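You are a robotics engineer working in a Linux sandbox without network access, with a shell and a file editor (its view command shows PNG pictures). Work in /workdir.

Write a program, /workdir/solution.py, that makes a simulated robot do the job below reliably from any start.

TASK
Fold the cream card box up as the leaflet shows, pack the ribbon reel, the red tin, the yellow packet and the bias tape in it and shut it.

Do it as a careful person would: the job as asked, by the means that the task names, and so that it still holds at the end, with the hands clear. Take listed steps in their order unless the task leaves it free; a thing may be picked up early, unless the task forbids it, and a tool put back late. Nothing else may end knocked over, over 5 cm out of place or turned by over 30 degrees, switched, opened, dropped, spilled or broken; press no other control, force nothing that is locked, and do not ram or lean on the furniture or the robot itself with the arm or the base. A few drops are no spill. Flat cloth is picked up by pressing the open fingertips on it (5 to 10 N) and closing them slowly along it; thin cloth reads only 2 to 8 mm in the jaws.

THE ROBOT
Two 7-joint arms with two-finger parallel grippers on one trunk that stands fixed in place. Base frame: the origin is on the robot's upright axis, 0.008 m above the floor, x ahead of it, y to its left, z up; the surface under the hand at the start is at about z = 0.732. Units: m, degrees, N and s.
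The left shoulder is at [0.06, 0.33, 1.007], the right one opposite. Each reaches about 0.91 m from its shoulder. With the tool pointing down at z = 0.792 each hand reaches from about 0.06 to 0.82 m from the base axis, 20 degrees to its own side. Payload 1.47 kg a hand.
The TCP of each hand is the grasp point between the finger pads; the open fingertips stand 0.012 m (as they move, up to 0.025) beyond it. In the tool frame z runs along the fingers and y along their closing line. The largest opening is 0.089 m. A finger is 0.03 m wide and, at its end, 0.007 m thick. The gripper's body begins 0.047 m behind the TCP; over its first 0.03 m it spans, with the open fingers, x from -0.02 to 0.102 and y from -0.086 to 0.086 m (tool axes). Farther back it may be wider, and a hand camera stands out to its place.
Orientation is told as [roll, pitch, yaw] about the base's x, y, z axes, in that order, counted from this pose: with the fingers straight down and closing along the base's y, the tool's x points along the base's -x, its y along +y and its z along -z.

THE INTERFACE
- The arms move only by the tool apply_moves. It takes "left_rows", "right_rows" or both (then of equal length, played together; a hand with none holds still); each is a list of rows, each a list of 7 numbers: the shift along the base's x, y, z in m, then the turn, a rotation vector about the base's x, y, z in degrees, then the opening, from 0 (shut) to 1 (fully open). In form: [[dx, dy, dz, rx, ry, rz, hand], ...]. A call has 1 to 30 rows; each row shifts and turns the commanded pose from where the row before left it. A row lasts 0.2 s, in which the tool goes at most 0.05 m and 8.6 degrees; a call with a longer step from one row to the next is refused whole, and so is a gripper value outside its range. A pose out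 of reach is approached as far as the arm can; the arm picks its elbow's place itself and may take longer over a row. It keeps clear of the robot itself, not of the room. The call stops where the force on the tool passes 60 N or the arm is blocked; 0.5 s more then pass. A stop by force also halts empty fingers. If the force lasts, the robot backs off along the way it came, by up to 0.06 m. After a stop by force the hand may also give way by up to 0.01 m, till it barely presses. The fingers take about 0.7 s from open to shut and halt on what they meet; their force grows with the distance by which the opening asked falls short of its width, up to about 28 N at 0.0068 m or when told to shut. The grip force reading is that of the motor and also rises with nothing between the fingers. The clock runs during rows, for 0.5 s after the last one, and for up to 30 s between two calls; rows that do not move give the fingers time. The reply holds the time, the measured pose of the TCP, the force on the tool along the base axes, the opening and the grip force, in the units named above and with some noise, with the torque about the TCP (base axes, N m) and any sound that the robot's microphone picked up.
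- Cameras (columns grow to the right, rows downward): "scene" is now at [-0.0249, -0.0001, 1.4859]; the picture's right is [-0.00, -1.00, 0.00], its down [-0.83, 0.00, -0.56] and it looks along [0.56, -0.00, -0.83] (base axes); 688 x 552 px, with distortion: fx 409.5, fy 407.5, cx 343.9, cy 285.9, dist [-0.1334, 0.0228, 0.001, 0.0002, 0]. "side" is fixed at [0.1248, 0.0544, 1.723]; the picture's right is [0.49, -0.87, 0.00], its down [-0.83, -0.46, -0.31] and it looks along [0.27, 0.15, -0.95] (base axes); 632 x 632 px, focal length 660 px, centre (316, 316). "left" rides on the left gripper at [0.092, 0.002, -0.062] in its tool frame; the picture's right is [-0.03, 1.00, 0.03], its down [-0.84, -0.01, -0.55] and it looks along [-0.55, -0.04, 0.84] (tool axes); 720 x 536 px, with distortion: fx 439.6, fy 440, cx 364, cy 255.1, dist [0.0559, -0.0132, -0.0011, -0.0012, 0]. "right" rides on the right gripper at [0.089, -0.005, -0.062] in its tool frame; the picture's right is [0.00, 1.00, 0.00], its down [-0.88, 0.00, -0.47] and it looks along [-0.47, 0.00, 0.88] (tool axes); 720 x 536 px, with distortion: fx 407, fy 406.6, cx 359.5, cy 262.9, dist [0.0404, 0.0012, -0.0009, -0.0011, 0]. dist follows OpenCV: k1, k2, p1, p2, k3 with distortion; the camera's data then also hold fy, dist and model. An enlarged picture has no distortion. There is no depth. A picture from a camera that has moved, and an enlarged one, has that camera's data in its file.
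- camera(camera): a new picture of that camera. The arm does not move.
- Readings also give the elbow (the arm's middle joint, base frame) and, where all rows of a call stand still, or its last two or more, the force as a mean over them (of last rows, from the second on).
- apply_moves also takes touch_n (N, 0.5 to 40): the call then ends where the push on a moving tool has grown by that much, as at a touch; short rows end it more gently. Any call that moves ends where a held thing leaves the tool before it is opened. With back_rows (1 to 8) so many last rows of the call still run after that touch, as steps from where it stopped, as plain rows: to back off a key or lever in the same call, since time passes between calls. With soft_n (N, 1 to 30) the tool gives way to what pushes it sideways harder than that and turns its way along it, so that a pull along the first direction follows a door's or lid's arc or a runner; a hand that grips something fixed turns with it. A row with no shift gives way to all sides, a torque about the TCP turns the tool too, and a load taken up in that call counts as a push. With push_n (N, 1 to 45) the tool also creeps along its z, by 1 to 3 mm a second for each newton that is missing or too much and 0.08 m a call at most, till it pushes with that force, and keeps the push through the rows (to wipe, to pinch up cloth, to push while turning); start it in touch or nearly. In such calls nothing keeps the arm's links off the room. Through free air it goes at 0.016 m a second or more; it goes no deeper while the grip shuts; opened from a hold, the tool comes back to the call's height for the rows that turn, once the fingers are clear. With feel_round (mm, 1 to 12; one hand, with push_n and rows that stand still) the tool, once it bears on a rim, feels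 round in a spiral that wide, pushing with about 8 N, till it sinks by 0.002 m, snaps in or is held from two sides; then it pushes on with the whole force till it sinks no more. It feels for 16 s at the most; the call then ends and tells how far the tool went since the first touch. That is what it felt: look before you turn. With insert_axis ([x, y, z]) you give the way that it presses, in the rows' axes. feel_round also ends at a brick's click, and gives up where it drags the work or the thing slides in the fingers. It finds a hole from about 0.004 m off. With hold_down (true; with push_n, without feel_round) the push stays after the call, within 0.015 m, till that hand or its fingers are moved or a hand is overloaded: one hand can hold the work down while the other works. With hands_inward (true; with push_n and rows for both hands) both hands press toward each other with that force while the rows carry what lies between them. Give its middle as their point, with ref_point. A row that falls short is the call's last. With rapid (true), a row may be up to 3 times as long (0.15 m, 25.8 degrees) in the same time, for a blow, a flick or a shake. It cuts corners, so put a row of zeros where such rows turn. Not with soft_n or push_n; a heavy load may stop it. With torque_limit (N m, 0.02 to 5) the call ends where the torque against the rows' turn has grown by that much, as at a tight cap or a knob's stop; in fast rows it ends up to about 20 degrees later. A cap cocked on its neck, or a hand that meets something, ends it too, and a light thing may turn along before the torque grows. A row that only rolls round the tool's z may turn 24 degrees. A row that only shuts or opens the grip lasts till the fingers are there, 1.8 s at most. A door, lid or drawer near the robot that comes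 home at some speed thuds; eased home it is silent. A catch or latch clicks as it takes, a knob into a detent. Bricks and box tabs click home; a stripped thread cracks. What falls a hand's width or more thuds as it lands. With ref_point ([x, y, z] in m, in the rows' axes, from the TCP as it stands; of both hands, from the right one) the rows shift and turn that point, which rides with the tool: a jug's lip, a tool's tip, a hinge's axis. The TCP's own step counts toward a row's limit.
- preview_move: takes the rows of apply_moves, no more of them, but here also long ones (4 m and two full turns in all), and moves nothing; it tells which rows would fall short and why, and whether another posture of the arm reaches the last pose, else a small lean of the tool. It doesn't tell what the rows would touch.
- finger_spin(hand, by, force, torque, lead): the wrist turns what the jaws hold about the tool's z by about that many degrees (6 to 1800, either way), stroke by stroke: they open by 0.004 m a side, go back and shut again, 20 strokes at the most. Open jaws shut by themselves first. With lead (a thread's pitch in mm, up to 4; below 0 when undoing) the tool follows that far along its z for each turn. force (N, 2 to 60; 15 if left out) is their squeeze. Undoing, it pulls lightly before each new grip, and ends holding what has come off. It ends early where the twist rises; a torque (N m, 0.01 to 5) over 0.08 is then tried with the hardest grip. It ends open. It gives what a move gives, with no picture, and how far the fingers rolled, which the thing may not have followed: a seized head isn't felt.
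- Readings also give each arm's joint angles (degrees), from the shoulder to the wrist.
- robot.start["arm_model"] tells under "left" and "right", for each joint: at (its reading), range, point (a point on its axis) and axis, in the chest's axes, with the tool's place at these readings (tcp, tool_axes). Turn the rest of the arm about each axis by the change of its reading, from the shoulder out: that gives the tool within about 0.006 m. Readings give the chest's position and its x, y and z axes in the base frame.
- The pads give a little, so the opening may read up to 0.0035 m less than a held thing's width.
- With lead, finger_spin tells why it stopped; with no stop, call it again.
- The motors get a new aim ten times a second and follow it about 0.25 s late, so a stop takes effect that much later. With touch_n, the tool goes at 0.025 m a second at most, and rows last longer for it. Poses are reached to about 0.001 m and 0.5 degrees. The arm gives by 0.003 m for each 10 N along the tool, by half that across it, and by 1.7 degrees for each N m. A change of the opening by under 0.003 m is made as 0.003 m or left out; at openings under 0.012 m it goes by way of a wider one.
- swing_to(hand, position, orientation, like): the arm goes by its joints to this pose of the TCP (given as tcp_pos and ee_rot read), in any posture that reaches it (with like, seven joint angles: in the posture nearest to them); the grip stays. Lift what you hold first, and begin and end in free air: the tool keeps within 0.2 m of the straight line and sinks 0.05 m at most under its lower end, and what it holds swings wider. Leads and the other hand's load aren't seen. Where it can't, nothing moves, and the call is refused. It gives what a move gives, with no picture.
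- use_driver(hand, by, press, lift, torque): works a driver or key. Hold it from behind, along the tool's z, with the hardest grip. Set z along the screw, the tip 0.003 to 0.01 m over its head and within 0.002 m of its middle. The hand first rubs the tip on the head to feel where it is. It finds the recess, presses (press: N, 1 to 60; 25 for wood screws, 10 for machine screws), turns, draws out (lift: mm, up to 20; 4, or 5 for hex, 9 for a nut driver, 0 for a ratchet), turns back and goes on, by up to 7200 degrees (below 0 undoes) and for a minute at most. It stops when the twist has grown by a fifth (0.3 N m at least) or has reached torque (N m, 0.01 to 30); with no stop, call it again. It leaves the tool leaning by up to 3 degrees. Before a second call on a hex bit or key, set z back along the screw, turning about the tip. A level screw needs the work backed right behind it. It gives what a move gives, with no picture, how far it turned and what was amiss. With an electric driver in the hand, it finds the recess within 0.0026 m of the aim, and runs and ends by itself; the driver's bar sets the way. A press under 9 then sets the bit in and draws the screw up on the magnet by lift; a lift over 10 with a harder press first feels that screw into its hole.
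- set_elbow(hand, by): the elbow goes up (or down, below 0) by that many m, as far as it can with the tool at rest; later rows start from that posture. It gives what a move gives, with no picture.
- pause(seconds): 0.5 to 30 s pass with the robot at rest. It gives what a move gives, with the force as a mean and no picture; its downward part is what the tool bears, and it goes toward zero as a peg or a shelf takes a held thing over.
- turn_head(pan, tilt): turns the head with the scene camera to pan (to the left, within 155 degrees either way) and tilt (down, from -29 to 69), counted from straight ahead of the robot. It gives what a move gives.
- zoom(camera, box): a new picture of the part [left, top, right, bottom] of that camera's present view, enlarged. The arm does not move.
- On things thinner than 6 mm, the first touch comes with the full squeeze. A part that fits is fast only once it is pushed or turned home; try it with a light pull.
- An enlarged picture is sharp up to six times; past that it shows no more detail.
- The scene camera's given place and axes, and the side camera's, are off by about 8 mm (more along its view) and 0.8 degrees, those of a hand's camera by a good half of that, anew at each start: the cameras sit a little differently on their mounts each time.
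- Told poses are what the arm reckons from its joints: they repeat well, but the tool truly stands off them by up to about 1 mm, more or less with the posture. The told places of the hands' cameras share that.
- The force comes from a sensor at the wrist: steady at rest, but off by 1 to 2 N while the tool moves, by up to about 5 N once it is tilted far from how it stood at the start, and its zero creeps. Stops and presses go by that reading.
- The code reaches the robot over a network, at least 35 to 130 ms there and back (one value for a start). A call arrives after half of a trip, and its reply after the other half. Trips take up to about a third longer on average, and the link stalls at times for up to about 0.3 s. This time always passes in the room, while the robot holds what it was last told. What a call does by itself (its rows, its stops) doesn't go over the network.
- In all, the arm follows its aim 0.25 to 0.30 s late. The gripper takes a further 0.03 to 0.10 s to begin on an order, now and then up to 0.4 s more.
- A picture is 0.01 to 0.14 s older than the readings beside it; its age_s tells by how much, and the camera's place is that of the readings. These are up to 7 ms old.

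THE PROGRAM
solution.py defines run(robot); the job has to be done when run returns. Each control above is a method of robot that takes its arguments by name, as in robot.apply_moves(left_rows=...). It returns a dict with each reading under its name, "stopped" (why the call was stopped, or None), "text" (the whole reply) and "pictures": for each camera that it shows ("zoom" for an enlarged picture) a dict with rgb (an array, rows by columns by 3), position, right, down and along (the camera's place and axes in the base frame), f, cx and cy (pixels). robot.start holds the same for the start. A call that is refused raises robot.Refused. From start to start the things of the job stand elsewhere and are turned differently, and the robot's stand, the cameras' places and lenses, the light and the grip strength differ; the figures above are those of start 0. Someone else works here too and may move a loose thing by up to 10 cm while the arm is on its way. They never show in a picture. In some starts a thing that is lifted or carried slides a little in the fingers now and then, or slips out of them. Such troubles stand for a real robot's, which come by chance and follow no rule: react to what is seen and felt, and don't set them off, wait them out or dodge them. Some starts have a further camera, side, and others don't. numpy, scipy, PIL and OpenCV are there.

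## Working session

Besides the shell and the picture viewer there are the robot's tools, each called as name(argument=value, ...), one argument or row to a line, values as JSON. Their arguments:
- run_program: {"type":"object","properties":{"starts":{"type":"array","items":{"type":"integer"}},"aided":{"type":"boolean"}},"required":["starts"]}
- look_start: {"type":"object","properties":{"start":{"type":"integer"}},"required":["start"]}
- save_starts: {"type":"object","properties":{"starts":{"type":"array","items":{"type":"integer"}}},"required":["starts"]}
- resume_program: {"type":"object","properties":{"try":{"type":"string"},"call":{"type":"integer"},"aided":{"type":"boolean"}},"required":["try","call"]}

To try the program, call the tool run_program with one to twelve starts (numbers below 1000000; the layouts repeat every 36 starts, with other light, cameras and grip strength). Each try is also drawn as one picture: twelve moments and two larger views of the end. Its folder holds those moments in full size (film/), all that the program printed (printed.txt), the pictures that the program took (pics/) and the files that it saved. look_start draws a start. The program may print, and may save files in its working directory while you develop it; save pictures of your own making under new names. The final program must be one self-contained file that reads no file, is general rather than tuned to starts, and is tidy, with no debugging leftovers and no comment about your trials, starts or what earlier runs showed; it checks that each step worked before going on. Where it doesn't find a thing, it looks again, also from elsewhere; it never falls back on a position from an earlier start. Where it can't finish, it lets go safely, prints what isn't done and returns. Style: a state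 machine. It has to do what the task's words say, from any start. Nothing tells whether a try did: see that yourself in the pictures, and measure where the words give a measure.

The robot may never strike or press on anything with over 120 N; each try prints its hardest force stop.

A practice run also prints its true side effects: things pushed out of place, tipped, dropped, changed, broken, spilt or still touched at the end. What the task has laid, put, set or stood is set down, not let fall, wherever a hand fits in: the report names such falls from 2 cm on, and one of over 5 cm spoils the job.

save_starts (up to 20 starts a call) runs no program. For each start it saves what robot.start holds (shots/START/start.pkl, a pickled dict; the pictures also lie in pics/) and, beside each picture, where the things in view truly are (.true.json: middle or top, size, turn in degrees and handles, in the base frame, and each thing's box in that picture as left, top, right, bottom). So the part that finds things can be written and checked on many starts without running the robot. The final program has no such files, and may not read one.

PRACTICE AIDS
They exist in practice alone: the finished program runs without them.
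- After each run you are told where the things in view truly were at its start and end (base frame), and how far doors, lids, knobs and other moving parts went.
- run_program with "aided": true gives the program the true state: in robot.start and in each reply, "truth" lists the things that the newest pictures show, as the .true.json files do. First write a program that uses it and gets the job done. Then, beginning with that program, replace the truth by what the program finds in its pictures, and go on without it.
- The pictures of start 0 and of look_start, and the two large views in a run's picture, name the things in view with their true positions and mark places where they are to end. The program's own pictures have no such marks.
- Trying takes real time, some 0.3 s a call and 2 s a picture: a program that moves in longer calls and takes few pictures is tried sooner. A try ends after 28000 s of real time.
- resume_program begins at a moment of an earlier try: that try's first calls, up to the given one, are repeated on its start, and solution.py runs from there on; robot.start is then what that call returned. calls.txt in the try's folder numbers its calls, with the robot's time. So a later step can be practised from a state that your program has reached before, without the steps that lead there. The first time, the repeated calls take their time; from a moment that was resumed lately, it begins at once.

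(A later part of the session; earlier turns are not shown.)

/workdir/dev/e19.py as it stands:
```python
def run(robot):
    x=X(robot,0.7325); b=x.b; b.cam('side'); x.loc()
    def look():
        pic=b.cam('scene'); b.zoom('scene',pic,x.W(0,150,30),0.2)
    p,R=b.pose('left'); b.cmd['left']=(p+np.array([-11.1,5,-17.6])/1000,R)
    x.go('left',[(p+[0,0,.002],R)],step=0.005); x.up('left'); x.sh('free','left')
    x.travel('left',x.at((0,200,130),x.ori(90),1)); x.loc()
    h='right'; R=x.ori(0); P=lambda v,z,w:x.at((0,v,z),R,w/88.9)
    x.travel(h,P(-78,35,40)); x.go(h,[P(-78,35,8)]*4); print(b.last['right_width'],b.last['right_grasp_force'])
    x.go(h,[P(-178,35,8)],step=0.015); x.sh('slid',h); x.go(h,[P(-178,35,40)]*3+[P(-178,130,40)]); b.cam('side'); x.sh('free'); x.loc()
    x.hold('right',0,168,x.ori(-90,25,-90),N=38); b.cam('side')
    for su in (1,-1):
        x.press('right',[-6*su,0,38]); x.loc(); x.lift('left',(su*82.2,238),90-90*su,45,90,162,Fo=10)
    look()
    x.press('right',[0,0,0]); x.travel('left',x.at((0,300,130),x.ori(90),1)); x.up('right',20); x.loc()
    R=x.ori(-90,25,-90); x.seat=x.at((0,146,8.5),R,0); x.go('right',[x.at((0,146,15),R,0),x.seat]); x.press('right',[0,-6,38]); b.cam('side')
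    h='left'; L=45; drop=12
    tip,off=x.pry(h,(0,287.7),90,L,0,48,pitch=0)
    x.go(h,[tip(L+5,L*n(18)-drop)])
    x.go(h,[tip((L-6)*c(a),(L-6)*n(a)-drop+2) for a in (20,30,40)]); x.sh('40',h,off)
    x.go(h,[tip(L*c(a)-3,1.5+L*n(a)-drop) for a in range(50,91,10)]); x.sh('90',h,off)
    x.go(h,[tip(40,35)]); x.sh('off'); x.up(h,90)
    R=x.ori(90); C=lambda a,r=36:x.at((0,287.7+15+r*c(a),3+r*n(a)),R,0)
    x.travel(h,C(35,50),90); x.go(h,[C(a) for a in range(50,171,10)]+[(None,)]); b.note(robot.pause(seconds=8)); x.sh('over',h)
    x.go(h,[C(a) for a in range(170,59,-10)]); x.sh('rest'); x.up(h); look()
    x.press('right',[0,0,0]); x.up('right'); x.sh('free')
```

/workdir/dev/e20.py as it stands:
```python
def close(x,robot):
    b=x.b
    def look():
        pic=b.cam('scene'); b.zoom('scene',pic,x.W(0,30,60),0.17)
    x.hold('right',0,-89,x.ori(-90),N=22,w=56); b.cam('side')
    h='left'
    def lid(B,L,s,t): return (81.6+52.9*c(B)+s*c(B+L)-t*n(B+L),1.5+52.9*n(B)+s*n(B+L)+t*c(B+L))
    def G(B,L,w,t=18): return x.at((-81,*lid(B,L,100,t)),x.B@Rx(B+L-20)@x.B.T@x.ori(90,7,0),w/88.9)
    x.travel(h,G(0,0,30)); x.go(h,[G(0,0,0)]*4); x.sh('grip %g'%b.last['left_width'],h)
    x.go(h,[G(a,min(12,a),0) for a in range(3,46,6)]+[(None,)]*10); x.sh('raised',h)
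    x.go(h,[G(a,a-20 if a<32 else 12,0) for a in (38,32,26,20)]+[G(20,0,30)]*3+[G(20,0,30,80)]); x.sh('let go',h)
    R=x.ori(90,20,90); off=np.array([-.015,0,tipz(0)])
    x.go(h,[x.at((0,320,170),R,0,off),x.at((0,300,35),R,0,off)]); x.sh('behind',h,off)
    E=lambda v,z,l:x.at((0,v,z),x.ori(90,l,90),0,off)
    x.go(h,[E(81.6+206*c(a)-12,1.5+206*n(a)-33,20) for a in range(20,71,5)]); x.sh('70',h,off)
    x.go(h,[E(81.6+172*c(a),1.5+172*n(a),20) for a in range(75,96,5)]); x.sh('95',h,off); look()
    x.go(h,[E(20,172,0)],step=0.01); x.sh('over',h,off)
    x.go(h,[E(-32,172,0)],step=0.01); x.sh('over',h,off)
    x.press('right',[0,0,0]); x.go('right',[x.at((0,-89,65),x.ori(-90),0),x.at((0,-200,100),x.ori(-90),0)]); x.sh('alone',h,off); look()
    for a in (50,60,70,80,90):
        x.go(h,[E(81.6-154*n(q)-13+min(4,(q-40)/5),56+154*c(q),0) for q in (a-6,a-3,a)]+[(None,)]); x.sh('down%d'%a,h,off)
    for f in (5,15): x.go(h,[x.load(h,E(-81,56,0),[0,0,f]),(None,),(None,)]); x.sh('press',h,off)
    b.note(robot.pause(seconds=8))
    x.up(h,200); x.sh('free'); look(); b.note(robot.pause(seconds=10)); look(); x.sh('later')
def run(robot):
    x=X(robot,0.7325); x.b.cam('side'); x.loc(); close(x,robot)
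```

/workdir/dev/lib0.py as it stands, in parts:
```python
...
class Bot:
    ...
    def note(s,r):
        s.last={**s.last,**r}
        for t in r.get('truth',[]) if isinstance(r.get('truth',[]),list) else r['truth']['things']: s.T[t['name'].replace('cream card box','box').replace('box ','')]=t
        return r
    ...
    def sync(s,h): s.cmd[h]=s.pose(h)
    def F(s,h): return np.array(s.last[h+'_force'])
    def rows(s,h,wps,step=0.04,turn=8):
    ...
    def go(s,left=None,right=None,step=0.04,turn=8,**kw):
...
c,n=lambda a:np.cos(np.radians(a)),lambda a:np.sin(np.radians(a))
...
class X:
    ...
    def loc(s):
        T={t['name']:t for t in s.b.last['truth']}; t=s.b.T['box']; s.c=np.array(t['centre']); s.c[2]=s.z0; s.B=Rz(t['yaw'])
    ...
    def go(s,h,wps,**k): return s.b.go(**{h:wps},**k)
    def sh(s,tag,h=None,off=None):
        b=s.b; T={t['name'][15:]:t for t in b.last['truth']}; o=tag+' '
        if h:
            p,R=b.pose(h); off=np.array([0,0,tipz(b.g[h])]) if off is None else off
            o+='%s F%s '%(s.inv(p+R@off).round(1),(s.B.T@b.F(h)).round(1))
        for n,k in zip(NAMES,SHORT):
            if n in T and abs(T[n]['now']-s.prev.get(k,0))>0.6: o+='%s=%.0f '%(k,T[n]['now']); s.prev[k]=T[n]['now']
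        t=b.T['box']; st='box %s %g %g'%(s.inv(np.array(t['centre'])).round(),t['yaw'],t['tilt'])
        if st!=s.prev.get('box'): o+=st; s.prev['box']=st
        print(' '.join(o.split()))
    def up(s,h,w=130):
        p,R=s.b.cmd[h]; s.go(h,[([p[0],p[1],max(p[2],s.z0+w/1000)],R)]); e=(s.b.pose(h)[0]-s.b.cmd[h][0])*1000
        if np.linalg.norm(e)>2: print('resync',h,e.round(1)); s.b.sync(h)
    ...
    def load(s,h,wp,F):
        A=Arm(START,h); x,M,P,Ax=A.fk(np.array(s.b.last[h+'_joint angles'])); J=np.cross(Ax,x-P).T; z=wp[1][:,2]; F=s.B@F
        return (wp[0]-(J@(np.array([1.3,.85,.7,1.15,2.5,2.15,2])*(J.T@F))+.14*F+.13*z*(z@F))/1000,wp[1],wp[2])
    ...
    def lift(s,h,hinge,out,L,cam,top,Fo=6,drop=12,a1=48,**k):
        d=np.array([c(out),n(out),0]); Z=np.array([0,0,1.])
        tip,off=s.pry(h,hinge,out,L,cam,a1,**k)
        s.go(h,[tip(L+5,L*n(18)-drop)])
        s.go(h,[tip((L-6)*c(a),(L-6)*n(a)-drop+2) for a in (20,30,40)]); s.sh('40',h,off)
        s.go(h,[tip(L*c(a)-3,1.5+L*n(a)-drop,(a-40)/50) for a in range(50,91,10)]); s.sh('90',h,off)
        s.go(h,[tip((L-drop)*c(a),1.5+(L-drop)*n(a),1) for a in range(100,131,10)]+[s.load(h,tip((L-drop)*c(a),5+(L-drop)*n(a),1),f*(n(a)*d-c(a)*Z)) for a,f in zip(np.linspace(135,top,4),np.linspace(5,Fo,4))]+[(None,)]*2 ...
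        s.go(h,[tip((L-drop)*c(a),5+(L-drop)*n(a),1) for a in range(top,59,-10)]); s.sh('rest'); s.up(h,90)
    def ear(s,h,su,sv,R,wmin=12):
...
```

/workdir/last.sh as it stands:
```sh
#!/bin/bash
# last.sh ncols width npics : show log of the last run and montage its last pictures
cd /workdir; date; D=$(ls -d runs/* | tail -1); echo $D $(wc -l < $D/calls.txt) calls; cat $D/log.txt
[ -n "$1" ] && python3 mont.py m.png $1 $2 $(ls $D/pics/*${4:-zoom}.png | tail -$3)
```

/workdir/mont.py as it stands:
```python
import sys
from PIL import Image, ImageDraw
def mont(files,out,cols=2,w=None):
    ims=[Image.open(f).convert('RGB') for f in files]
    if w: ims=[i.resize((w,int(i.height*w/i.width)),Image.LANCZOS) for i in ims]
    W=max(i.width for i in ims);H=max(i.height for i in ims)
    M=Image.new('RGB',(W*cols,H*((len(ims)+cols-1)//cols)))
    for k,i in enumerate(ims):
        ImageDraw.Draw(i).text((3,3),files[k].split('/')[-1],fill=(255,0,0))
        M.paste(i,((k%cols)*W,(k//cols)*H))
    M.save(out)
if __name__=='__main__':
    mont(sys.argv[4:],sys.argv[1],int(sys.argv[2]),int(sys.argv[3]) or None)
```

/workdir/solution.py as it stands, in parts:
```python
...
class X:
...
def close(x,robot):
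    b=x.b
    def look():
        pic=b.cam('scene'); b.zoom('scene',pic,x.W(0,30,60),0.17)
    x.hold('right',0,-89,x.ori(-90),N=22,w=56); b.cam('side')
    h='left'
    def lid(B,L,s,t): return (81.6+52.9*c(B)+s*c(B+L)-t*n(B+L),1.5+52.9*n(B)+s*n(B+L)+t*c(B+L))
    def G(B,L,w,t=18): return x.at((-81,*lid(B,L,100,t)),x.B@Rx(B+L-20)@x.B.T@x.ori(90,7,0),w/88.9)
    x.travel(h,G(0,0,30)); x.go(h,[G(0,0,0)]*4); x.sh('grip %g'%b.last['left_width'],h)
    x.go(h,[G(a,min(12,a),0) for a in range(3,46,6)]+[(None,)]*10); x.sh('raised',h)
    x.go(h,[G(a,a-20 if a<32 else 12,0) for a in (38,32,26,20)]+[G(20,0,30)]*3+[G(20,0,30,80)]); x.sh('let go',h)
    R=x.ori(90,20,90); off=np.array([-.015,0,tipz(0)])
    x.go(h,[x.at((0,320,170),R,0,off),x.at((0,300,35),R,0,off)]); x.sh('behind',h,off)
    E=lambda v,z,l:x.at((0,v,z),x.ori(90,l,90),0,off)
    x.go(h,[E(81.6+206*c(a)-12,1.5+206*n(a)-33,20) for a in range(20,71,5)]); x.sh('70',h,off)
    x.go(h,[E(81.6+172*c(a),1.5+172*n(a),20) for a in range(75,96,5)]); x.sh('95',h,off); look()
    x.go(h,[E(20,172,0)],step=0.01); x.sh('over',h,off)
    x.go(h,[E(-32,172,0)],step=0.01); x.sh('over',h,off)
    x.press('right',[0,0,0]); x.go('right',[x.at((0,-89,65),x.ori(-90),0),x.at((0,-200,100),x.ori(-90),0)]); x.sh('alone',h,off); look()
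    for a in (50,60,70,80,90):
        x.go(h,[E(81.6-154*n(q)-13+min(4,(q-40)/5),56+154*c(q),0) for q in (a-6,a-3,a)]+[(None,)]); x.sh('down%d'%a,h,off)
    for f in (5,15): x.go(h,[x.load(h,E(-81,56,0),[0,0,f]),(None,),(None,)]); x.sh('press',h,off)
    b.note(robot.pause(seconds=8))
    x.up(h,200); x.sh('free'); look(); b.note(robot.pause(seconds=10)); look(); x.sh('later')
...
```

resume_program(
  try="036_start58",
  call=216,
  aided=true,
)

```text
start 58: the program ran to its end; ended at 456 s after 38 calls; force stops 0; side effects: notions box roll is still touched; notions box lid is still touched; picture: runs/037_start58/film.png
truly, at the start (base frame, m): cream card box middle [0.445, 0.124, 0.734], turned -7.0 degrees; ribbon reel middle [0.332, -0.173, 0.742], turned -69.0 degrees; cream card box inside top [0.445, 0.126, 0.736], turned -7.0 degrees; red tin middle [0.593, -0.119, 0.741], turned 35.0 degrees; yellow packet middle [0.392, -0.145, 0.741], turned -53.0 degrees; bias tape middle [0.491, -0.148, 0.741], turned -74.0 degrees; cream card box back wall middle [0.457, 0.231, 0.734], turned to -0.0 degrees (shut 90.0, open 0.0); cream card box left side middle [0.332, 0.137, 0.734], turned to -0.0 degrees (shut 90.0, open 0.0); cream card box right side middle [0.557, 0.111, 0.734], turned to -0.0 degrees (shut 90.0, open 0.0); cream card box front wall middle [0.432, 0.016, 0.734], turned to -0.0 degrees (shut 90.0, open 0.0); cream card box left back ear middle [0.345, 0.244, 0.734], turned to 0.0 degrees (shut 90.0, open 0.0); cream card box right back ear middle [0.569, 0.218, 0.734], turned to 0.0 degrees (shut 90.0, open 0.0); cream card box wall top middle [0.429, -0.013, 0.734], turned to -0.0 degrees (shut 90.0, open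 0.0); cream card box left front ear middle [0.32, 0.03, 0.734], turned to -0.0 degrees (shut 90.0, open 0.0); cream card box right front ear middle [0.545, 0.004, 0.734], turned to -0.0 degrees (shut 90.0, open 0.0); cream card box inner wall middle [0.426, -0.043, 0.734], turned to -0.0 degrees (shut 90.0, open 0.0)
truly, at the end (base frame, m): cream card box middle [0.413, 0.003, 0.734], turned -8.0 degrees; ribbon reel middle [0.332, -0.173, 0.742], turned -69.0 degrees; cream card box inside top [0.413, 0.005, 0.736], turned -8.0 degrees; red tin middle [0.593, -0.119, 0.741], turned 35.0 degrees; yellow packet middle [0.392, -0.145, 0.741], turned -53.0 degrees; bias tape middle [0.491, -0.148, 0.741], turned -74.0 degrees; cream card box wall top middle [0.402, -0.073, 0.787], turned to 89.5 degrees (shut 90.0, open 0.0); cream card box lid flap middle [0.409, -0.021, 0.894], turned to 100.2 degrees (shut 90.0, open 0.0); cream card box front wall middle [0.401, -0.077, 0.761], turned to 90.5 degrees (shut 90.0, open 0.0); cream card box inner wall middle [0.402, -0.07, 0.761], turned to 89.7 degrees (shut 90.0, open 0.0); cream card box left front ear middle [0.345, -0.065, 0.761], turned to 90.1 degrees (shut 90.0, open 0.0); cream card box lid middle [0.418, 0.039, 0.849], turned to 36.0 degrees (shut 90.0, open 0.0); cream card box right lid wing middle [0.493, 0.009, 0.84], turned to 100.7 degrees (shut 90.0, open 0.0); cream card box left lid wing middle [0.336, 0.032, 0.839], turned to 95.7 degrees (shut 90.0, open 0.0); cream card box right side middle [0.499, -0.009, 0.761], turned to 89.2 degrees (shut 90.0, open 0.0); cream card box left side middle [0.327, 0.016, 0.761], turned to 89.2 degrees (shut 90.0, open 0.0)
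truly, parts that move: cream card box back wall turns from 90 (shut) to 0 (open) degrees: -0 at the start, -0.1 to 0.1 on the way, -0 at the end; cream card box left side turns from 90 (shut) to 0 (open) degrees: -0 at the start, -0 to 89.2 on the way, 89.2 at the end; cream card box right side turns from 90 (shut) to 0 (open) degrees: -0 at the start, -0 to 89.2 on the way, 89.2 at the end; cream card box front wall turns from 90 (shut) to 0 (open) degrees: -0 at the start, -0 to 90.5 on the way, 90.5 at the end; cream card box left back ear turns from 90 (shut) to 0 (open) degrees: 0 at the start, 0 to 91.2 on the way, 91 at the end; cream card box right back ear turns from 90 (shut) to 0 (open) degrees: 0 at the start, 0 to 91.4 on the way, 91.3 at the end; cream card box wall top turns from 90 (shut) to 0 (open) degrees: -0 at the start, -0 to 89.5 on the way, 89.5 at the end; cream card box left front ear turns from 90 (shut) to 0 (open) degrees: -0 at the start, -0 to 90.4 on the way, 90.1 at the end
```

```bash
cd /workdir && ./last.sh 2 600 4 | cut -c1-250 | head -60
```

```text
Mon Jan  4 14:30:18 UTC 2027
runs/037_start58 254 calls
hold [ 0.2 -87.3 56. ] F[-0.3 0.8 17.2] Sr=89 Sl=89 EFl=90 F=90 T=84 I=95 Wr=101 Wl=97 Fl=100 box [0. 0. 1.] -8 0
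grip 0.0032 [-79.7 236. 19.9] F[ 2.2 -0.1 2.4] Wl=96
raised [-81. 159.6 132.7] F[0.2 1. 0.7] EFl=90 EBl=91 T=87 I=92 L=15 box [-1. -1. 1.] -8 0
let go [-81.4 198.3 128.8] F[-0.2 -0.9 0.4] T=89 I=90 L=3 box [-2. -3. 1.] -8 0
behind [ -0.1 300.2 33.8] F[-0.2 -0.7 0.3]
70 [ -0.4 139.6 161.9] F[-0.2 -0.2 -0.4] L=16 box [-1. -5. 1.] -8 0
95 [ -0.3 66.7 172.2] F[-0.7 -0.3 0.2] L=15
over [ 0.1 20.4 171.8] F[-0.3 0.1 0.4] L=25 box [-1. -5. 2.] -8 1
  TEXT left hand out of reach, approached as far as the arm can: row 5 (row 5: the arm would meet the other arm; short by 0.009 m and 0.0 degrees)
over [ -0.6 -12.7 171.9] F[-0.4 -0.3 0.7] L=37 box [-1. -5. 1.] -8 0
  TEXT right hand out of reach, approached as far as the arm can: row 1 (row 1: the arm would meet the other arm; short by 0.004 m and 0.0 degrees)
hold [ -0.6 -88.3 55.6] F[ 0.3 -0.9 16.1]
  TEXT right hand out of reach, approached as far as the arm can: row 1 (row 1: the arm would meet the other arm; short by 0.009 m and 1.0 degrees)
alone [ -0.7 -12.4 172. ] F[-0.4 -0.6 1.2]
  TEXT left hand out of reach, approached as far as the arm can: row 1 (row 1: the arm would meet the other arm; short by 0.025 m and 0.0 degrees)
down50 [ -0.7 -12.4 172. ] F[-0.4 -0.6 1.1]
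  TEXT left hand out of reach, approached as far as the arm can: row 1 (row 1: the arm would meet the other arm; short by 0.024 m and 0.0 degrees)
down60 [ -0.7 -12.4 172. ] F[-0.3 -0.6 1.1]
  TEXT left hand out of reach, approached as far as the arm can: row 1 (row 1: the arm would meet the other arm; short by 0.036 m and 0.0 degrees)
down70 [ -0.7 -12.4 172. ] F[-0.3 -0.6 1.1]
  TEXT left hand out of reach, approached as far as the arm can: row 1 (row 1: the arm would meet the other arm; short by 0.032 m and 0.0 degrees)
down80 [ -0.7 -12.4 172. ] F[-0.3 -0.6 1.1]
  TEXT left hand out of reach, approached as far as the arm can: row 1 (row 1: the arm would meet the other arm; short by 0.03 m and 0.0 degrees)
down90 [ -0.7 -12.4 172. ] F[-0.4 -0.7 1. ]
  TEXT left hand out of reach, approached as far as the arm can: row 1 (row 1: the arm would meet the other arm; short by 0.034 m and 0.0 degrees)
press [ -0.7 -12.4 172. ] F[-0.3 -0.6 1. ]
  TEXT left hand out of reach, approached as far as the arm can: row 1 (row 1: the arm would meet the other arm; short by 0.036 m and 0.0 degrees)
press [ -0.7 -12.4 172. ] F[-0.4 -0.5 1.2]
free L=36
later
```

View /workdir/m.png

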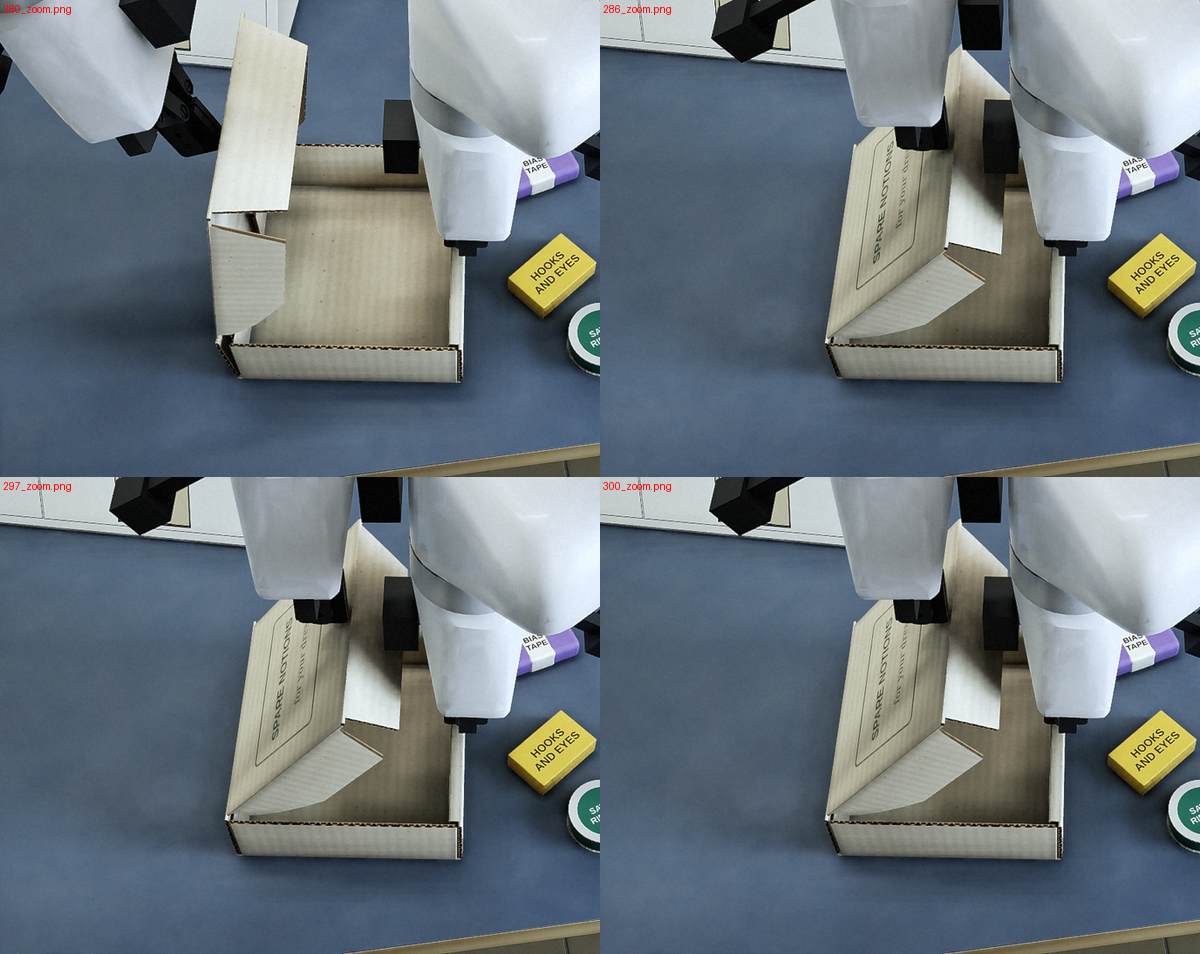

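```bash
cd /workdir
sed -i "s/x.hold('right',0,-89,x.ori(-90),N=22,w=56)/RR=x.ori(-90,20,-90); x.hold('right',0,-66,RR,N=22,w=55)/; s/x.at((0,-89,65),x.ori(-90),0),x.at((0,-200,100),x.ori(-90),0)/x.at((0,-68,68),RR,0),x.at((0,-200,100),RR,0)/" dev/e20.py; cat dev/lib0.py dev/e20.py > solution.py
```

```text
(no output)
```

resume_program(
  try="036_start58",
  call=216,
  aided=true,
)

```text
start 58: the program ran to its end; ended at 463 s after 38 calls; force stops 0; side effects: none; picture: runs/038_start58/film.png
truly, at the start (base frame, m): cream card box middle [0.445, 0.124, 0.734], turned -7.0 degrees; ribbon reel middle [0.332, -0.173, 0.742], turned -69.0 degrees; cream card box inside top [0.445, 0.126, 0.736], turned -7.0 degrees; red tin middle [0.593, -0.119, 0.741], turned 35.0 degrees; yellow packet middle [0.392, -0.145, 0.741], turned -53.0 degrees; bias tape middle [0.491, -0.148, 0.741], turned -74.0 degrees; cream card box back wall middle [0.457, 0.231, 0.734], turned to -0.0 degrees (shut 90.0, open 0.0); cream card box left side middle [0.332, 0.137, 0.734], turned to -0.0 degrees (shut 90.0, open 0.0); cream card box right side middle [0.557, 0.111, 0.734], turned to -0.0 degrees (shut 90.0, open 0.0); cream card box front wall middle [0.432, 0.016, 0.734], turned to -0.0 degrees (shut 90.0, open 0.0); cream card box left back ear middle [0.345, 0.244, 0.734], turned to 0.0 degrees (shut 90.0, open 0.0); cream card box right back ear middle [0.569, 0.218, 0.734], turned to 0.0 degrees (shut 90.0, open 0.0); cream card box wall top middle [0.429, -0.013, 0.734], turned to -0.0 degrees (shut 90.0, open 0.0); cream card box left front ear middle [0.32, 0.03, 0.734], turned to -0.0 degrees (shut 90.0, open 0.0); cream card box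 right front ear middle [0.545, 0.004, 0.734], turned to -0.0 degrees (shut 90.0, open 0.0); cream card box inner wall middle [0.426, -0.043, 0.734], turned to -0.0 degrees (shut 90.0, open 0.0)
truly, at the end (base frame, m): cream card box middle [0.411, 0.012, 0.734], turned -8.0 degrees; ribbon reel middle [0.332, -0.173, 0.742], turned -69.0 degrees; cream card box inside top [0.412, 0.014, 0.736], turned -8.0 degrees; red tin middle [0.593, -0.119, 0.741], turned 35.0 degrees; yellow packet middle [0.392, -0.145, 0.741], turned -53.0 degrees; bias tape middle [0.491, -0.148, 0.741], turned -74.0 degrees; cream card box lid flap middle [0.42, 0.074, 0.915], turned to 99.9 degrees (shut 90.0, open 0.0); cream card box wall top middle [0.4, -0.066, 0.787], turned to 87.9 degrees (shut 90.0, open 0.0); cream card box front wall middle [0.4, -0.069, 0.761], turned to 89.5 degrees (shut 90.0, open 0.0); cream card box inner wall middle [0.401, -0.062, 0.761], turned to 91.3 degrees (shut 90.0, open 0.0); cream card box left front ear middle [0.343, -0.057, 0.761], turned to 89.6 degrees (shut 90.0, open 0.0); cream card box right lid wing middle [0.5, 0.079, 0.848], turned to 100.7 degrees (shut 90.0, open 0.0); cream card box lid middle [0.426, 0.111, 0.849], turned to 53.1 degrees (shut 90.0, open 0.0); cream card box left lid wing middle [0.344, 0.102, 0.848], turned to 95.6 degrees (shut 90.0, open 0.0); cream card box right side middle [0.497, 0.0, 0.761], turned to 89.2 degrees (shut 90.0, open 0.0); cream card box left side middle [0.326, 0.025, 0.761], turned to 89.2 degrees (shut 90.0, open 0.0)
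truly, parts that move: cream card box back wall turns from 90 (shut) to 0 (open) degrees: -0 at the start, -0 to 83.3 on the way, 83.3 at the end; cream card box left side turns from 90 (shut) to 0 (open) degrees: -0 at the start, -0 to 89.2 on the way, 89.2 at the end; cream card box right side turns from 90 (shut) to 0 (open) degrees: -0 at the start, -0 to 89.2 on the way, 89.2 at the end; cream card box front wall turns from 90 (shut) to 0 (open) degrees: -0 at the start, -0 to 90.5 on the way, 89.5 at the end; cream card box left back ear turns from 90 (shut) to 0 (open) degrees: 0 at the start, 0 to 91.1 on the way, 91 at the end; cream card box right back ear turns from 90 (shut) to 0 (open) degrees: 0 at the start, 0 to 91.3 on the way, 91.2 at the end; cream card box wall top turns from 90 (shut) to 0 (open) degrees: -0 at the start, -0 to 87.9 on the way, 87.9 at the end; cream card box left front ear turns from 90 (shut) to 0 (open) degrees: -0 at the start, -0 to 90.1 on the way, 89.6 at the end
```

```bash
cd /workdir && ./last.sh 2 500 4 | cut -c1-250 | head -60
```

```text
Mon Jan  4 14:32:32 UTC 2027
runs/038_start58 254 calls
hold [ 0.8 -65.4 61. ] F[-0.4 -0.5 22.9] Sr=89 Sl=89 EBr=91 EBl=91 F=90 T=84 I=95 Wl=97 Fl=100 box [0. 0. 1.] -8 0
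grip 0.0036 [-79.4 235.5 19.9] F[ 2.1 -0.1 1.5] Wr=101 Wl=96
raised [-80.4 159.5 132.8] F[-0. 1.6 0.6] B=43 L=14 box [-0. 1. 1.] -8 0
let go [-81.8 198.4 129.2] F[-0.1 -0.9 0.3] F=90 T=87 I=92 L=2 box [-1. -2. 1.] -8 0
behind [ 0.3 299.8 34.2] F[-0.3 -0.8 0.3]
70 [ -0.6 140.4 161.4] F[-0.3 0.1 0.4] L=16 box [-1. -3. 1.] -8 0
95 [ -0.4 66.4 172.3] F[-0.2 -0.5 0.7] B=83 L=16
over [ -0.4 20.7 171.8] F[-0.5 0.1 0.6] EFl=90 L=26
over [ -1. -32.2 172.3] F[-0.4 -0.6 1.2] L=40
hold [ -0.1 -65.4 61.4] F[-0.5 -0.2 0.9] F=90 box [ 0. -2. 1.] -8 0
alone [ -0.7 -32. 172. ] F[-0.4 -1. 1.3]
down50 [ -0.4 -46.9 155. ] F[-0.3 -0.9 1.2] L=49 box [1. 1. 1.] -8 0
down60 [ -0.2 -60.9 133.1] F[-0.3 -1. 1.1] L=59 box [1. 3. 1.] -8 0
down70 [ 0.4 -71.7 108.6] F[-0.3 -1. 1.1] L=69 box [1. 4. 1.] -8 0
down80 [ -0.8 -78.6 82.1] F[-0.3 -1.2 1. ] L=80 box [0. 5. 1.] -8 0
down90 [ -0.1 -81. 56.4] F[-0.6 -0.6 2.6] L=89 box [1. 5. 1.] -8 0
press [ 0.1 -81. 56.3] F[-0.5 -0.9 7.5] T=88 I=91
press [ 0.1 -81. 56.1] F[ 0.3 -0.8 15.4]
free L=53 box [-5. 3. 1.] -8 0
later
```

View /workdir/m.png

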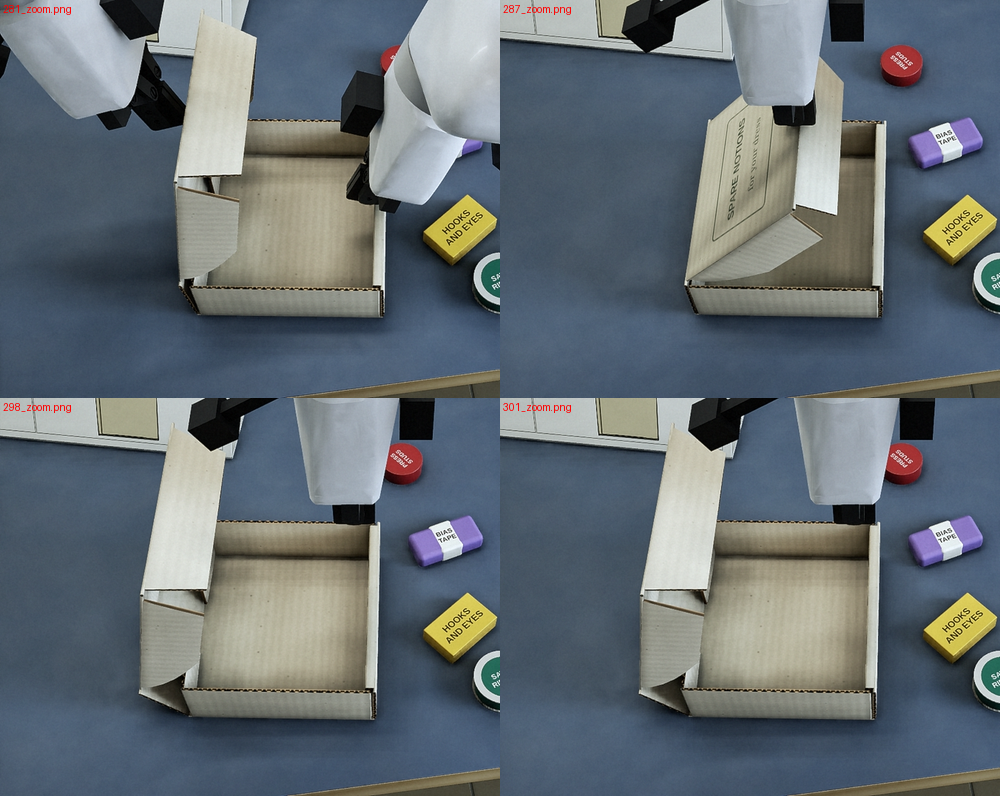

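```bash
cd /workdir
python3 - <<'E'
s=open('dev/lib0.py').read()
old=s[s.index("        s.go(h,[tip((L-drop)*c(a),1.5+(L-drop)*n(a),1) for a in range(100,131,10)]"):s.index("        s.go(h,[tip((L-drop)*c(a),5+(L-drop)*n(a),1) for a in range(top,59,-10)])")]
new="""        if Fo is None: s.go(h,[s.load(h,tip((L-drop)*c(a)+1.5*n(a),1.5+(L-drop)*n(a)-1.5*c(a),1),5*(n(a)*d-c(a)*Z)) for a in np.linspace(100,top,6)]+[(None,)]*2); s.b.note(s.b.r.pause(seconds=8)); s.sh('over',h,off)
        else: """+old.lstrip()
open('dev/lib0.py','w').write(s.replace(old,new))
e=open('dev/e19.py').read().replace("45,90,162,Fo=10)","45,90,TOP[su],Fo=None)")
c=open('dev/e20.py').read(); c=c[:c.index('def run')]
c=c.replace("b.note(robot.pause(seconds=8))\n    x.up(h,200)","b.note(robot.pause(seconds=8)); x.go(h,[E(-81,58,0)])\n    x.up(h,200)")
open('dev/e21.py','w').write(c+e+"    x.loc(); close(x,robot)\n")
E
(cat dev/lib0.py dev/e21.py; echo "TOP={1:133,-1:137}") > solution.py
```

```text
(no output)
```

resume_program(
  try="034_start58",
  call=133,
  aided=true,
)

```text
start 58: the program ran to its end; ended at 460 s after 121 calls; force stops 0; side effects: notion ribbon on the floor; notion hooks on the floor; picture: runs/039_start58/film.png
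truly, at the start (base frame, m): cream card box middle [0.445, 0.124, 0.734], turned -7.0 degrees; ribbon reel middle [0.332, -0.173, 0.742], turned -69.0 degrees; cream card box inside top [0.445, 0.126, 0.736], turned -7.0 degrees; red tin middle [0.593, -0.119, 0.741], turned 35.0 degrees; yellow packet middle [0.392, -0.145, 0.741], turned -53.0 degrees; bias tape middle [0.491, -0.148, 0.741], turned -74.0 degrees; cream card box back wall middle [0.457, 0.231, 0.734], turned to -0.0 degrees (shut 90.0, open 0.0); cream card box left side middle [0.332, 0.137, 0.734], turned to -0.0 degrees (shut 90.0, open 0.0); cream card box right side middle [0.557, 0.111, 0.734], turned to -0.0 degrees (shut 90.0, open 0.0); cream card box front wall middle [0.432, 0.016, 0.734], turned to -0.0 degrees (shut 90.0, open 0.0); cream card box left back ear middle [0.345, 0.244, 0.734], turned to 0.0 degrees (shut 90.0, open 0.0); cream card box right back ear middle [0.569, 0.218, 0.734], turned to 0.0 degrees (shut 90.0, open 0.0); cream card box wall top middle [0.429, -0.013, 0.734], turned to -0.0 degrees (shut 90.0, open 0.0); cream card box left front ear middle [0.32, 0.03, 0.734], turned to -0.0 degrees (shut 90.0, open 0.0); cream card box right front ear middle [0.545, 0.004, 0.734], turned to -0.0 degrees (shut 90.0, open 0.0); cream card box inner wall middle [0.426, -0.043, 0.734], turned to -0.0 degrees (shut 90.0, open 0.0)
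truly, at the end (base frame, m): cream card box middle [0.384, -0.316, 0.734], turned -5.0 degrees; ribbon reel middle [0.361, -0.192, 0.002], turned -60.0 degrees; cream card box inside top [0.384, -0.314, 0.736], turned -5.0 degrees; red tin middle [0.593, -0.119, 0.741], turned 35.0 degrees; bias tape middle [0.502, -0.408, 0.741], turned -38.0 degrees; cream card box lid middle [0.401, -0.139, 0.819], turned to 15.0 degrees (shut 90.0, open 0.0); cream card box lid flap middle [0.404, -0.106, 0.887], turned to 100.6 degrees (shut 90.0, open 0.0); cream card box right lid wing middle [0.486, -0.159, 0.835], turned to 77.1 degrees (shut 90.0, open 0.0); cream card box left lid wing middle [0.314, -0.143, 0.835], turned to 78.2 degrees (shut 90.0, open 0.0); cream card box back wall middle [0.394, -0.212, 0.748], turned to 32.6 degrees (shut 90.0, open 0.0); cream card box right back ear middle [0.449, -0.244, 0.761], turned to 90.7 degrees (shut 90.0, open 0.0); cream card box left back ear middle [0.334, -0.233, 0.761], turned to 90.6 degrees (shut 90.0, open 0.0); cream card box right side middle [0.471, -0.324, 0.761], turned to 89.1 degrees (shut 90.0, open 0.0); cream card box left side middle [0.298, -0.308, 0.761], turned to 89.1 degrees (shut 90.0, open 0.0); cream card box wall top middle [0.377, -0.394, 0.787], turned to 86.0 degrees (shut 90.0, open 0.0); cream card box inner wall middle [0.377, -0.39, 0.761], turned to 93.2 degrees (shut 90.0, open 0.0)
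truly, parts that move: cream card box back wall turns from 90 (shut) to 0 (open) degrees: -0 at the start, -0.1 to 63.7 on the way, 32.6 at the end; cream card box left side turns from 90 (shut) to 0 (open) degrees: -0 at the start, -0 to 89.1 on the way, 89.1 at the end; cream card box right side turns from 90 (shut) to 0 (open) degrees: -0 at the start, -0 to 89.1 on the way, 89.1 at the end; cream card box front wall turns from 90 (shut) to 0 (open) degrees: -0 at the start, -0 to 90.5 on the way, 89.5 at the end; cream card box left back ear turns from 90 (shut) to 0 (open) degrees: 0 at the start, 0 to 91.2 on the way, 90.6 at the end; cream card box right back ear turns from 90 (shut) to 0 (open) degrees: 0 at the start, 0 to 91.4 on the way, 90.7 at the end; cream card box wall top turns from 90 (shut) to 0 (open) degrees: -0 at the start, -0 to 86 on the way, 86 at the end; cream card box left front ear turns from 90 (shut) to 0 (open) degrees: -0 at the start, -0 to 90.1 on the way, 89.6 at the end
```

```bash
cd /workdir && ./last.sh 2 500 4 | cut -c1-150 | grep -vE "^(hold|in|lifted|off|40|90) "
```

```text
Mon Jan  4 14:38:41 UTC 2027
runs/039_start58 254 calls
free [ -0.7 42.6 106.9] F[-0.1 -0.4 -0.2] Sr=89 Sl=89 EFl=90 EBr=91 EBl=91 F=90 T=86 I=93 box [ 0. -2. 1.] -7 0
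0.0096 4.9
slid [ 0.2 -178.9 34.6] F[ 0.1 0. -0.3] I=95 box [ 1. -101. 1.] -7 0
free T=84
resync left [ 1.  -1.9  0. ]
over [ 59.6 237.4 26.6] F[ 1. -1.2 5.1] Wr=131
rest Wr=77
over [-57.5 238.2 26. ] F[-1.5 -2.7 4.8] Wl=133
rest Wl=78
over [ -0.1 266.9 10.4] F[-0.1 -1.4 2.7] L=0 Fl=167
rest Fl=100
free box [ 0. -2. 1.] -6 0
grip 0.0036 [-80.4 235.5 19.8] F[ 1.9 -0. 0.3] L=-1 Wl=96 box [1. 1. 2.] -6 0
raised [-80.6 159.5 132.6] F[-0.6 1.6 1.1] L=12 box [0. 0. 1.] -6 0
let go [-81.3 198.1 128.2] F[-0.2 -0.9 0.4] F=90 T=86 I=94 L=1 Wl=78 box [ 0. -2. 1.] -6 0
behind [ -0.9 300.8 34.2] F[-0.4 -0.9 0.4]
70 [ -0. 139.7 161.5] F[-0.8 0. -0.1] L=14 box [ 1. -3. 1.] -6 0
95 [ -0.4 66.1 172.2] F[-0.1 -0.2 0.7] L=13
over [ -0.2 20.7 171.3] F[-0.5 0.3 0.3] L=26
over [ 0.4 -30.5 173.8] F[-1.4 3.4 4.3] L=40 box [ 1. -4. 6.] -6 4
  TEXT heard: thud
alone [ 0.1 -30.8 171.6] F[-0.4 -0.9 0.4] F=90 L=23 box [ 3. -145. 1.] -4 0
down50 [ -0. -47.4 154.2] F[-0.3 -0.8 0.3] B=62 box [ 4. -168. 1.] -4 0
down60 [ -0.1 -59.8 131.8] F[-0.2 -0.9 0.4] box [ 3. -200. 1.] -4 0
  TEXT heard: thud
down70 [ 0.3 -71.2 107.9] F[-0.2 -0.9 0.4] B=43 L=18 box [ 1. -264. 1.] -6 0
down80 [ 0.3 -78.5 82.4] F[-0.4 -0.8 0.5] EBr=91 B=35 L=16 box [ -1. -301. 1.] -6 0
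down90 [ -0.1 -80.5 55.2] F[-0.3 -0.9 0.5] EBl=91 B=33 Fl=102 box [ -1. -320. 2.] -6 1
press [ -0.9 -79.3 52.2] F[-0.4 -1. 0.5] box [ -0. -323. 3.] -6 1
press [ -3. -77.3 45.9] F[-0.3 -1. 0.4] B=32 L=15 Fl=103 box [ -1. -328. 6.] -5 3
free B=33 Fl=101 box [ -1. -329. 1.] -5 0
later
```

View /workdir/m.png

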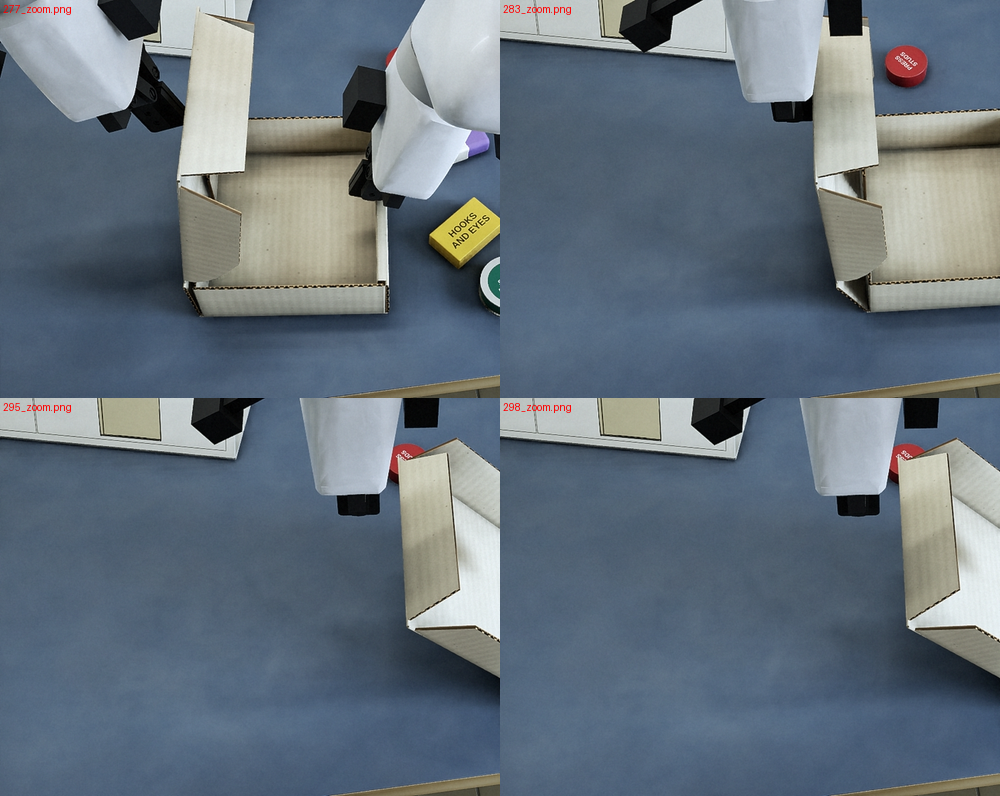

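```bash
cd /workdir
python3 - <<'E'
s=open('dev/lib0.py').read()
s=s.replace("def F(s,h): return np.array(s.last[h+'_force'])","def F(s,h): return np.array(s.last.get(h+'_mean force',s.last[h+'_force']))")
s=s.replace("s.last={**s.last,**r}","s.last={**{k:v for k,v in s.last.items() if 'mean' not in k},**r}")
s=s.replace("(s.B.T@b.F(h)).round(1)","(s.B.T@b.F(h)).round(2)")
open('dev/lib0.py','w').write(s)
e=open('dev/e21.py').read()
e=e.replace("x.go(h,[E(-32,172,0)],step=0.01); x.sh('over',h,off)","x.go(h,[E(-32,172,0)],step=0.01); x.sh('over',h,off); x.go(h,[E(-38,165,0)]+[(None,)]*4); x.sh('over',h,off)\n    if np.linalg.norm(b.F(h))>4: look(); return")
e=e.replace("for q in (a-6,a-3,a)]+[(None,)])","for q in (a-6,a-3,a)]+[(None,)]*4)").replace("(50,60,70,80,90)","(50,60,70,80,87,90)")
open('dev/e21.py','w').write(e)
E
(cat dev/lib0.py dev/e21.py; echo "TOP={1:144,-1:147}") > solution.py
```

```text
(no output)
```

resume_program(
  try="034_start58",
  call=133,
  aided=true,
)

```text
start 58: the program ran to its end; ended at 468 s after 123 calls; force stops 0; side effects: none; picture: runs/040_start58/film.png
truly, at the start (base frame, m): cream card box middle [0.445, 0.124, 0.734], turned -7.0 degrees; ribbon reel middle [0.332, -0.173, 0.742], turned -69.0 degrees; cream card box inside top [0.445, 0.126, 0.736], turned -7.0 degrees; red tin middle [0.593, -0.119, 0.741], turned 35.0 degrees; yellow packet middle [0.392, -0.145, 0.741], turned -53.0 degrees; bias tape middle [0.491, -0.148, 0.741], turned -74.0 degrees; cream card box back wall middle [0.457, 0.231, 0.734], turned to -0.0 degrees (shut 90.0, open 0.0); cream card box left side middle [0.332, 0.137, 0.734], turned to -0.0 degrees (shut 90.0, open 0.0); cream card box right side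 middle [0.557, 0.111, 0.734], turned to -0.0 degrees (shut 90.0, open 0.0); cream card box front wall middle [0.432, 0.016, 0.734], turned to -0.0 degrees (shut 90.0, open 0.0); cream card box left back ear middle [0.345, 0.244, 0.734], turned to 0.0 degrees (shut 90.0, open 0.0); cream card box right back ear middle [0.569, 0.218, 0.734], turned to 0.0 degrees (shut 90.0, open 0.0); cream card box wall top middle [0.429, -0.013, 0.734], turned to -0.0 degrees (shut 90.0, open 0.0); cream card box left front ear middle [0.32, 0.03, 0.734], turned to -0.0 degrees (shut 90.0, open 0.0); cream card box right front ear middle [0.545, 0.004, 0.734], turned to -0.0 degrees (shut 90.0, open 0.0); cream card box inner wall middle [0.426, -0.043, 0.734], turned to -0.0 degrees (shut 90.0, open 0.0)
truly, at the end (base frame, m): cream card box middle [0.415, 0.01, 0.734], turned -9.0 degrees; ribbon reel middle [0.332, -0.173, 0.742], turned -69.0 degrees; cream card box inside top [0.415, 0.012, 0.736], turned -9.0 degrees; red tin middle [0.593, -0.119, 0.741], turned 35.0 degrees; yellow packet middle [0.392, -0.145, 0.741], turned -53.0 degrees; bias tape middle [0.491, -0.148, 0.741], turned -74.0 degrees; cream card box lid flap middle [0.424, 0.072, 0.915], turned to 100.0 degrees (shut 90.0, open 0.0); cream card box wall top middle [0.403, -0.067, 0.787], turned to 85.8 degrees (shut 90.0, open 0.0); cream card box front wall middle [0.402, -0.071, 0.761], turned to 89.5 degrees (shut 90.0, open 0.0); cream card box inner wall middle [0.403, -0.064, 0.761], turned to 93.4 degrees (shut 90.0, open 0.0); cream card box left front ear middle [0.346, -0.058, 0.761], turned to 89.6 degrees (shut 90.0, open 0.0); cream card box lid middle [0.43, 0.109, 0.849], turned to 53.1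 degrees (shut 90.0, open 0.0); cream card box left lid wing middle [0.345, 0.101, 0.848], turned to 87.2 degrees (shut 90.0, open 0.0); cream card box right lid wing middle [0.509, 0.075, 0.848], turned to 87.2 degrees (shut 90.0, open 0.0); cream card box left side middle [0.329, 0.024, 0.761], turned to 89.2 degrees (shut 90.0, open 0.0); cream card box right side middle [0.5, -0.003, 0.761], turned to 89.2 degrees (shut 90.0, open 0.0)
truly, parts that move: cream card box back wall turns from 90 (shut) to 0 (open) degrees: -0 at the start, -0.1 to 0.1 on the way, 0 at the end; cream card box left side turns from 90 (shut) to 0 (open) degrees: -0 at the start, -0 to 89.2 on the way, 89.2 at the end; cream card box right side turns from 90 (shut) to 0 (open) degrees: -0 at the start, -0 to 89.2 on the way, 89.2 at the end; cream card box front wall turns from 90 (shut) to 0 (open) degrees: -0 at the start, -0 to 90.5 on the way, 89.5 at the end; cream card box left back ear turns from 90 (shut) to 0 (open) degrees: 0 at the start, 0 to 91.2 on the way, 91.1 at the end; cream card box right back ear turns from 90 (shut) to 0 (open) degrees: 0 at the start, 0 to 91.4 on the way, 91.2 at the end; cream card box wall top turns from 90 (shut) to 0 (open) degrees: -0 at the start, -0 to 85.9 on the way, 85.8 at the end; cream card box left front ear turns from 90 (shut) to 0 (open) degrees: -0 at the start, -0 to 90.1 on the way, 89.6 at the end
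```

```bash
cd /workdir && ./last.sh 2 500 2 | cut -c1-150 | grep -vE "^(hold|in|lifted|off|40|90) "
```

```text
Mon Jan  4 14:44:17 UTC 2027
runs/040_start58 256 calls
free [ -0.7 42.6 106.9] F[-0.15 -0.42 -0.2 ] Sr=89 Sl=89 EFl=90 EBr=91 EBl=91 F=90 T=86 I=93 box [ 0. -2. 1.] -7 0
0.0096 4.9
slid [ 0.2 -178.9 34.6] F[ 0.1 0.01 -0.3 ] I=95 box [ 1. -101. 1.] -7 0
free T=84
resync left [ 1. -2.  0.]
over [ 54.7 237.3 21.3] F[ 0.89 -0.79 4.47] Wr=147
rest Wr=87
over [-54.3 237.3 20.9] F[-1.12 -3.17 4.52] Wl=147 box [-3. -0. 1.] -8 0
rest Wl=87
over [ 0.3 267.6 10.1] F[ 0.62 -0.57 2.57] Fl=168 box [-2. -2. 1.] -9 0
rest Fl=100
free
grip 0.0036 [-79.4 235.6 19.6] F[1.86 0.13 0.36] Wl=96 box [1. 1. 1.] -9 0
raised [-80.9 159.4 132.9] F[0.15 1.16 0.94] L=14 box [-0. 1. 1.] -9 0
let go [-82.2 197.9 128.3] F[-0.48 -0.79 0.3 ] F=90 T=85 L=2 Wl=87 box [ 0. -2. 1.] -9 0
behind [ -0.7 300.1 34.1] F[-0.25 -0.95 0.5 ]
70 [ -0.8 140. 161.7] F[-0.48 -0.18 -0.1 ] I=94 L=14
95 [ -0.6 66.5 171.6] F[-0.71 -0.01 0.2 ] L=14
over [ -0.3 20.7 172.3] F[-1.16 0.32 0.4 ] L=26
over [ -1.1 -32.8 171.2] F[-0.61 -0.6 1. ] L=40
over [ -0.6 -38.4 165.1] F[ 0.44 -2.07 2.68] L=45
alone [ -0.6 -38.1 164.4] F[-0.16 -0.94 1. ] L=44 box [1. 0. 1.] -9 0
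down50 [ -0.3 -47.4 154.9] F[-0.08 -1.05 1.2 ] L=49
down60 [ -0.4 -61.1 132.4] F[-0.36 -1.01 1.15] L=60 box [1. 3. 1.] -9 0
down70 [ -0.4 -71.8 108.4] F[-0.23 -1.01 0.92] L=69 box [0. 4. 1.] -9 0
down80 [ -0.5 -79.4 81.9] F[-0.09 -0.89 0.91] L=80 box [1. 4. 1.] -9 0
down87 [ -0.4 -81.2 63.6] F[-0.2 -0.91 0.94] L=87 Wr=88 Wl=88
down90 [ -0. -81.9 56.7] F[-0.15 -1.1 2.43] L=89
press [ -0.2 -81.5 56.4] F[-0.27 -2.19 6.63]
press [ -0.4 -81.5 56.1] F[ 0.48 -0.94 14.95]
free L=53 Wr=87 Wl=87 box [1. 1. 1.] -9 0
later
```

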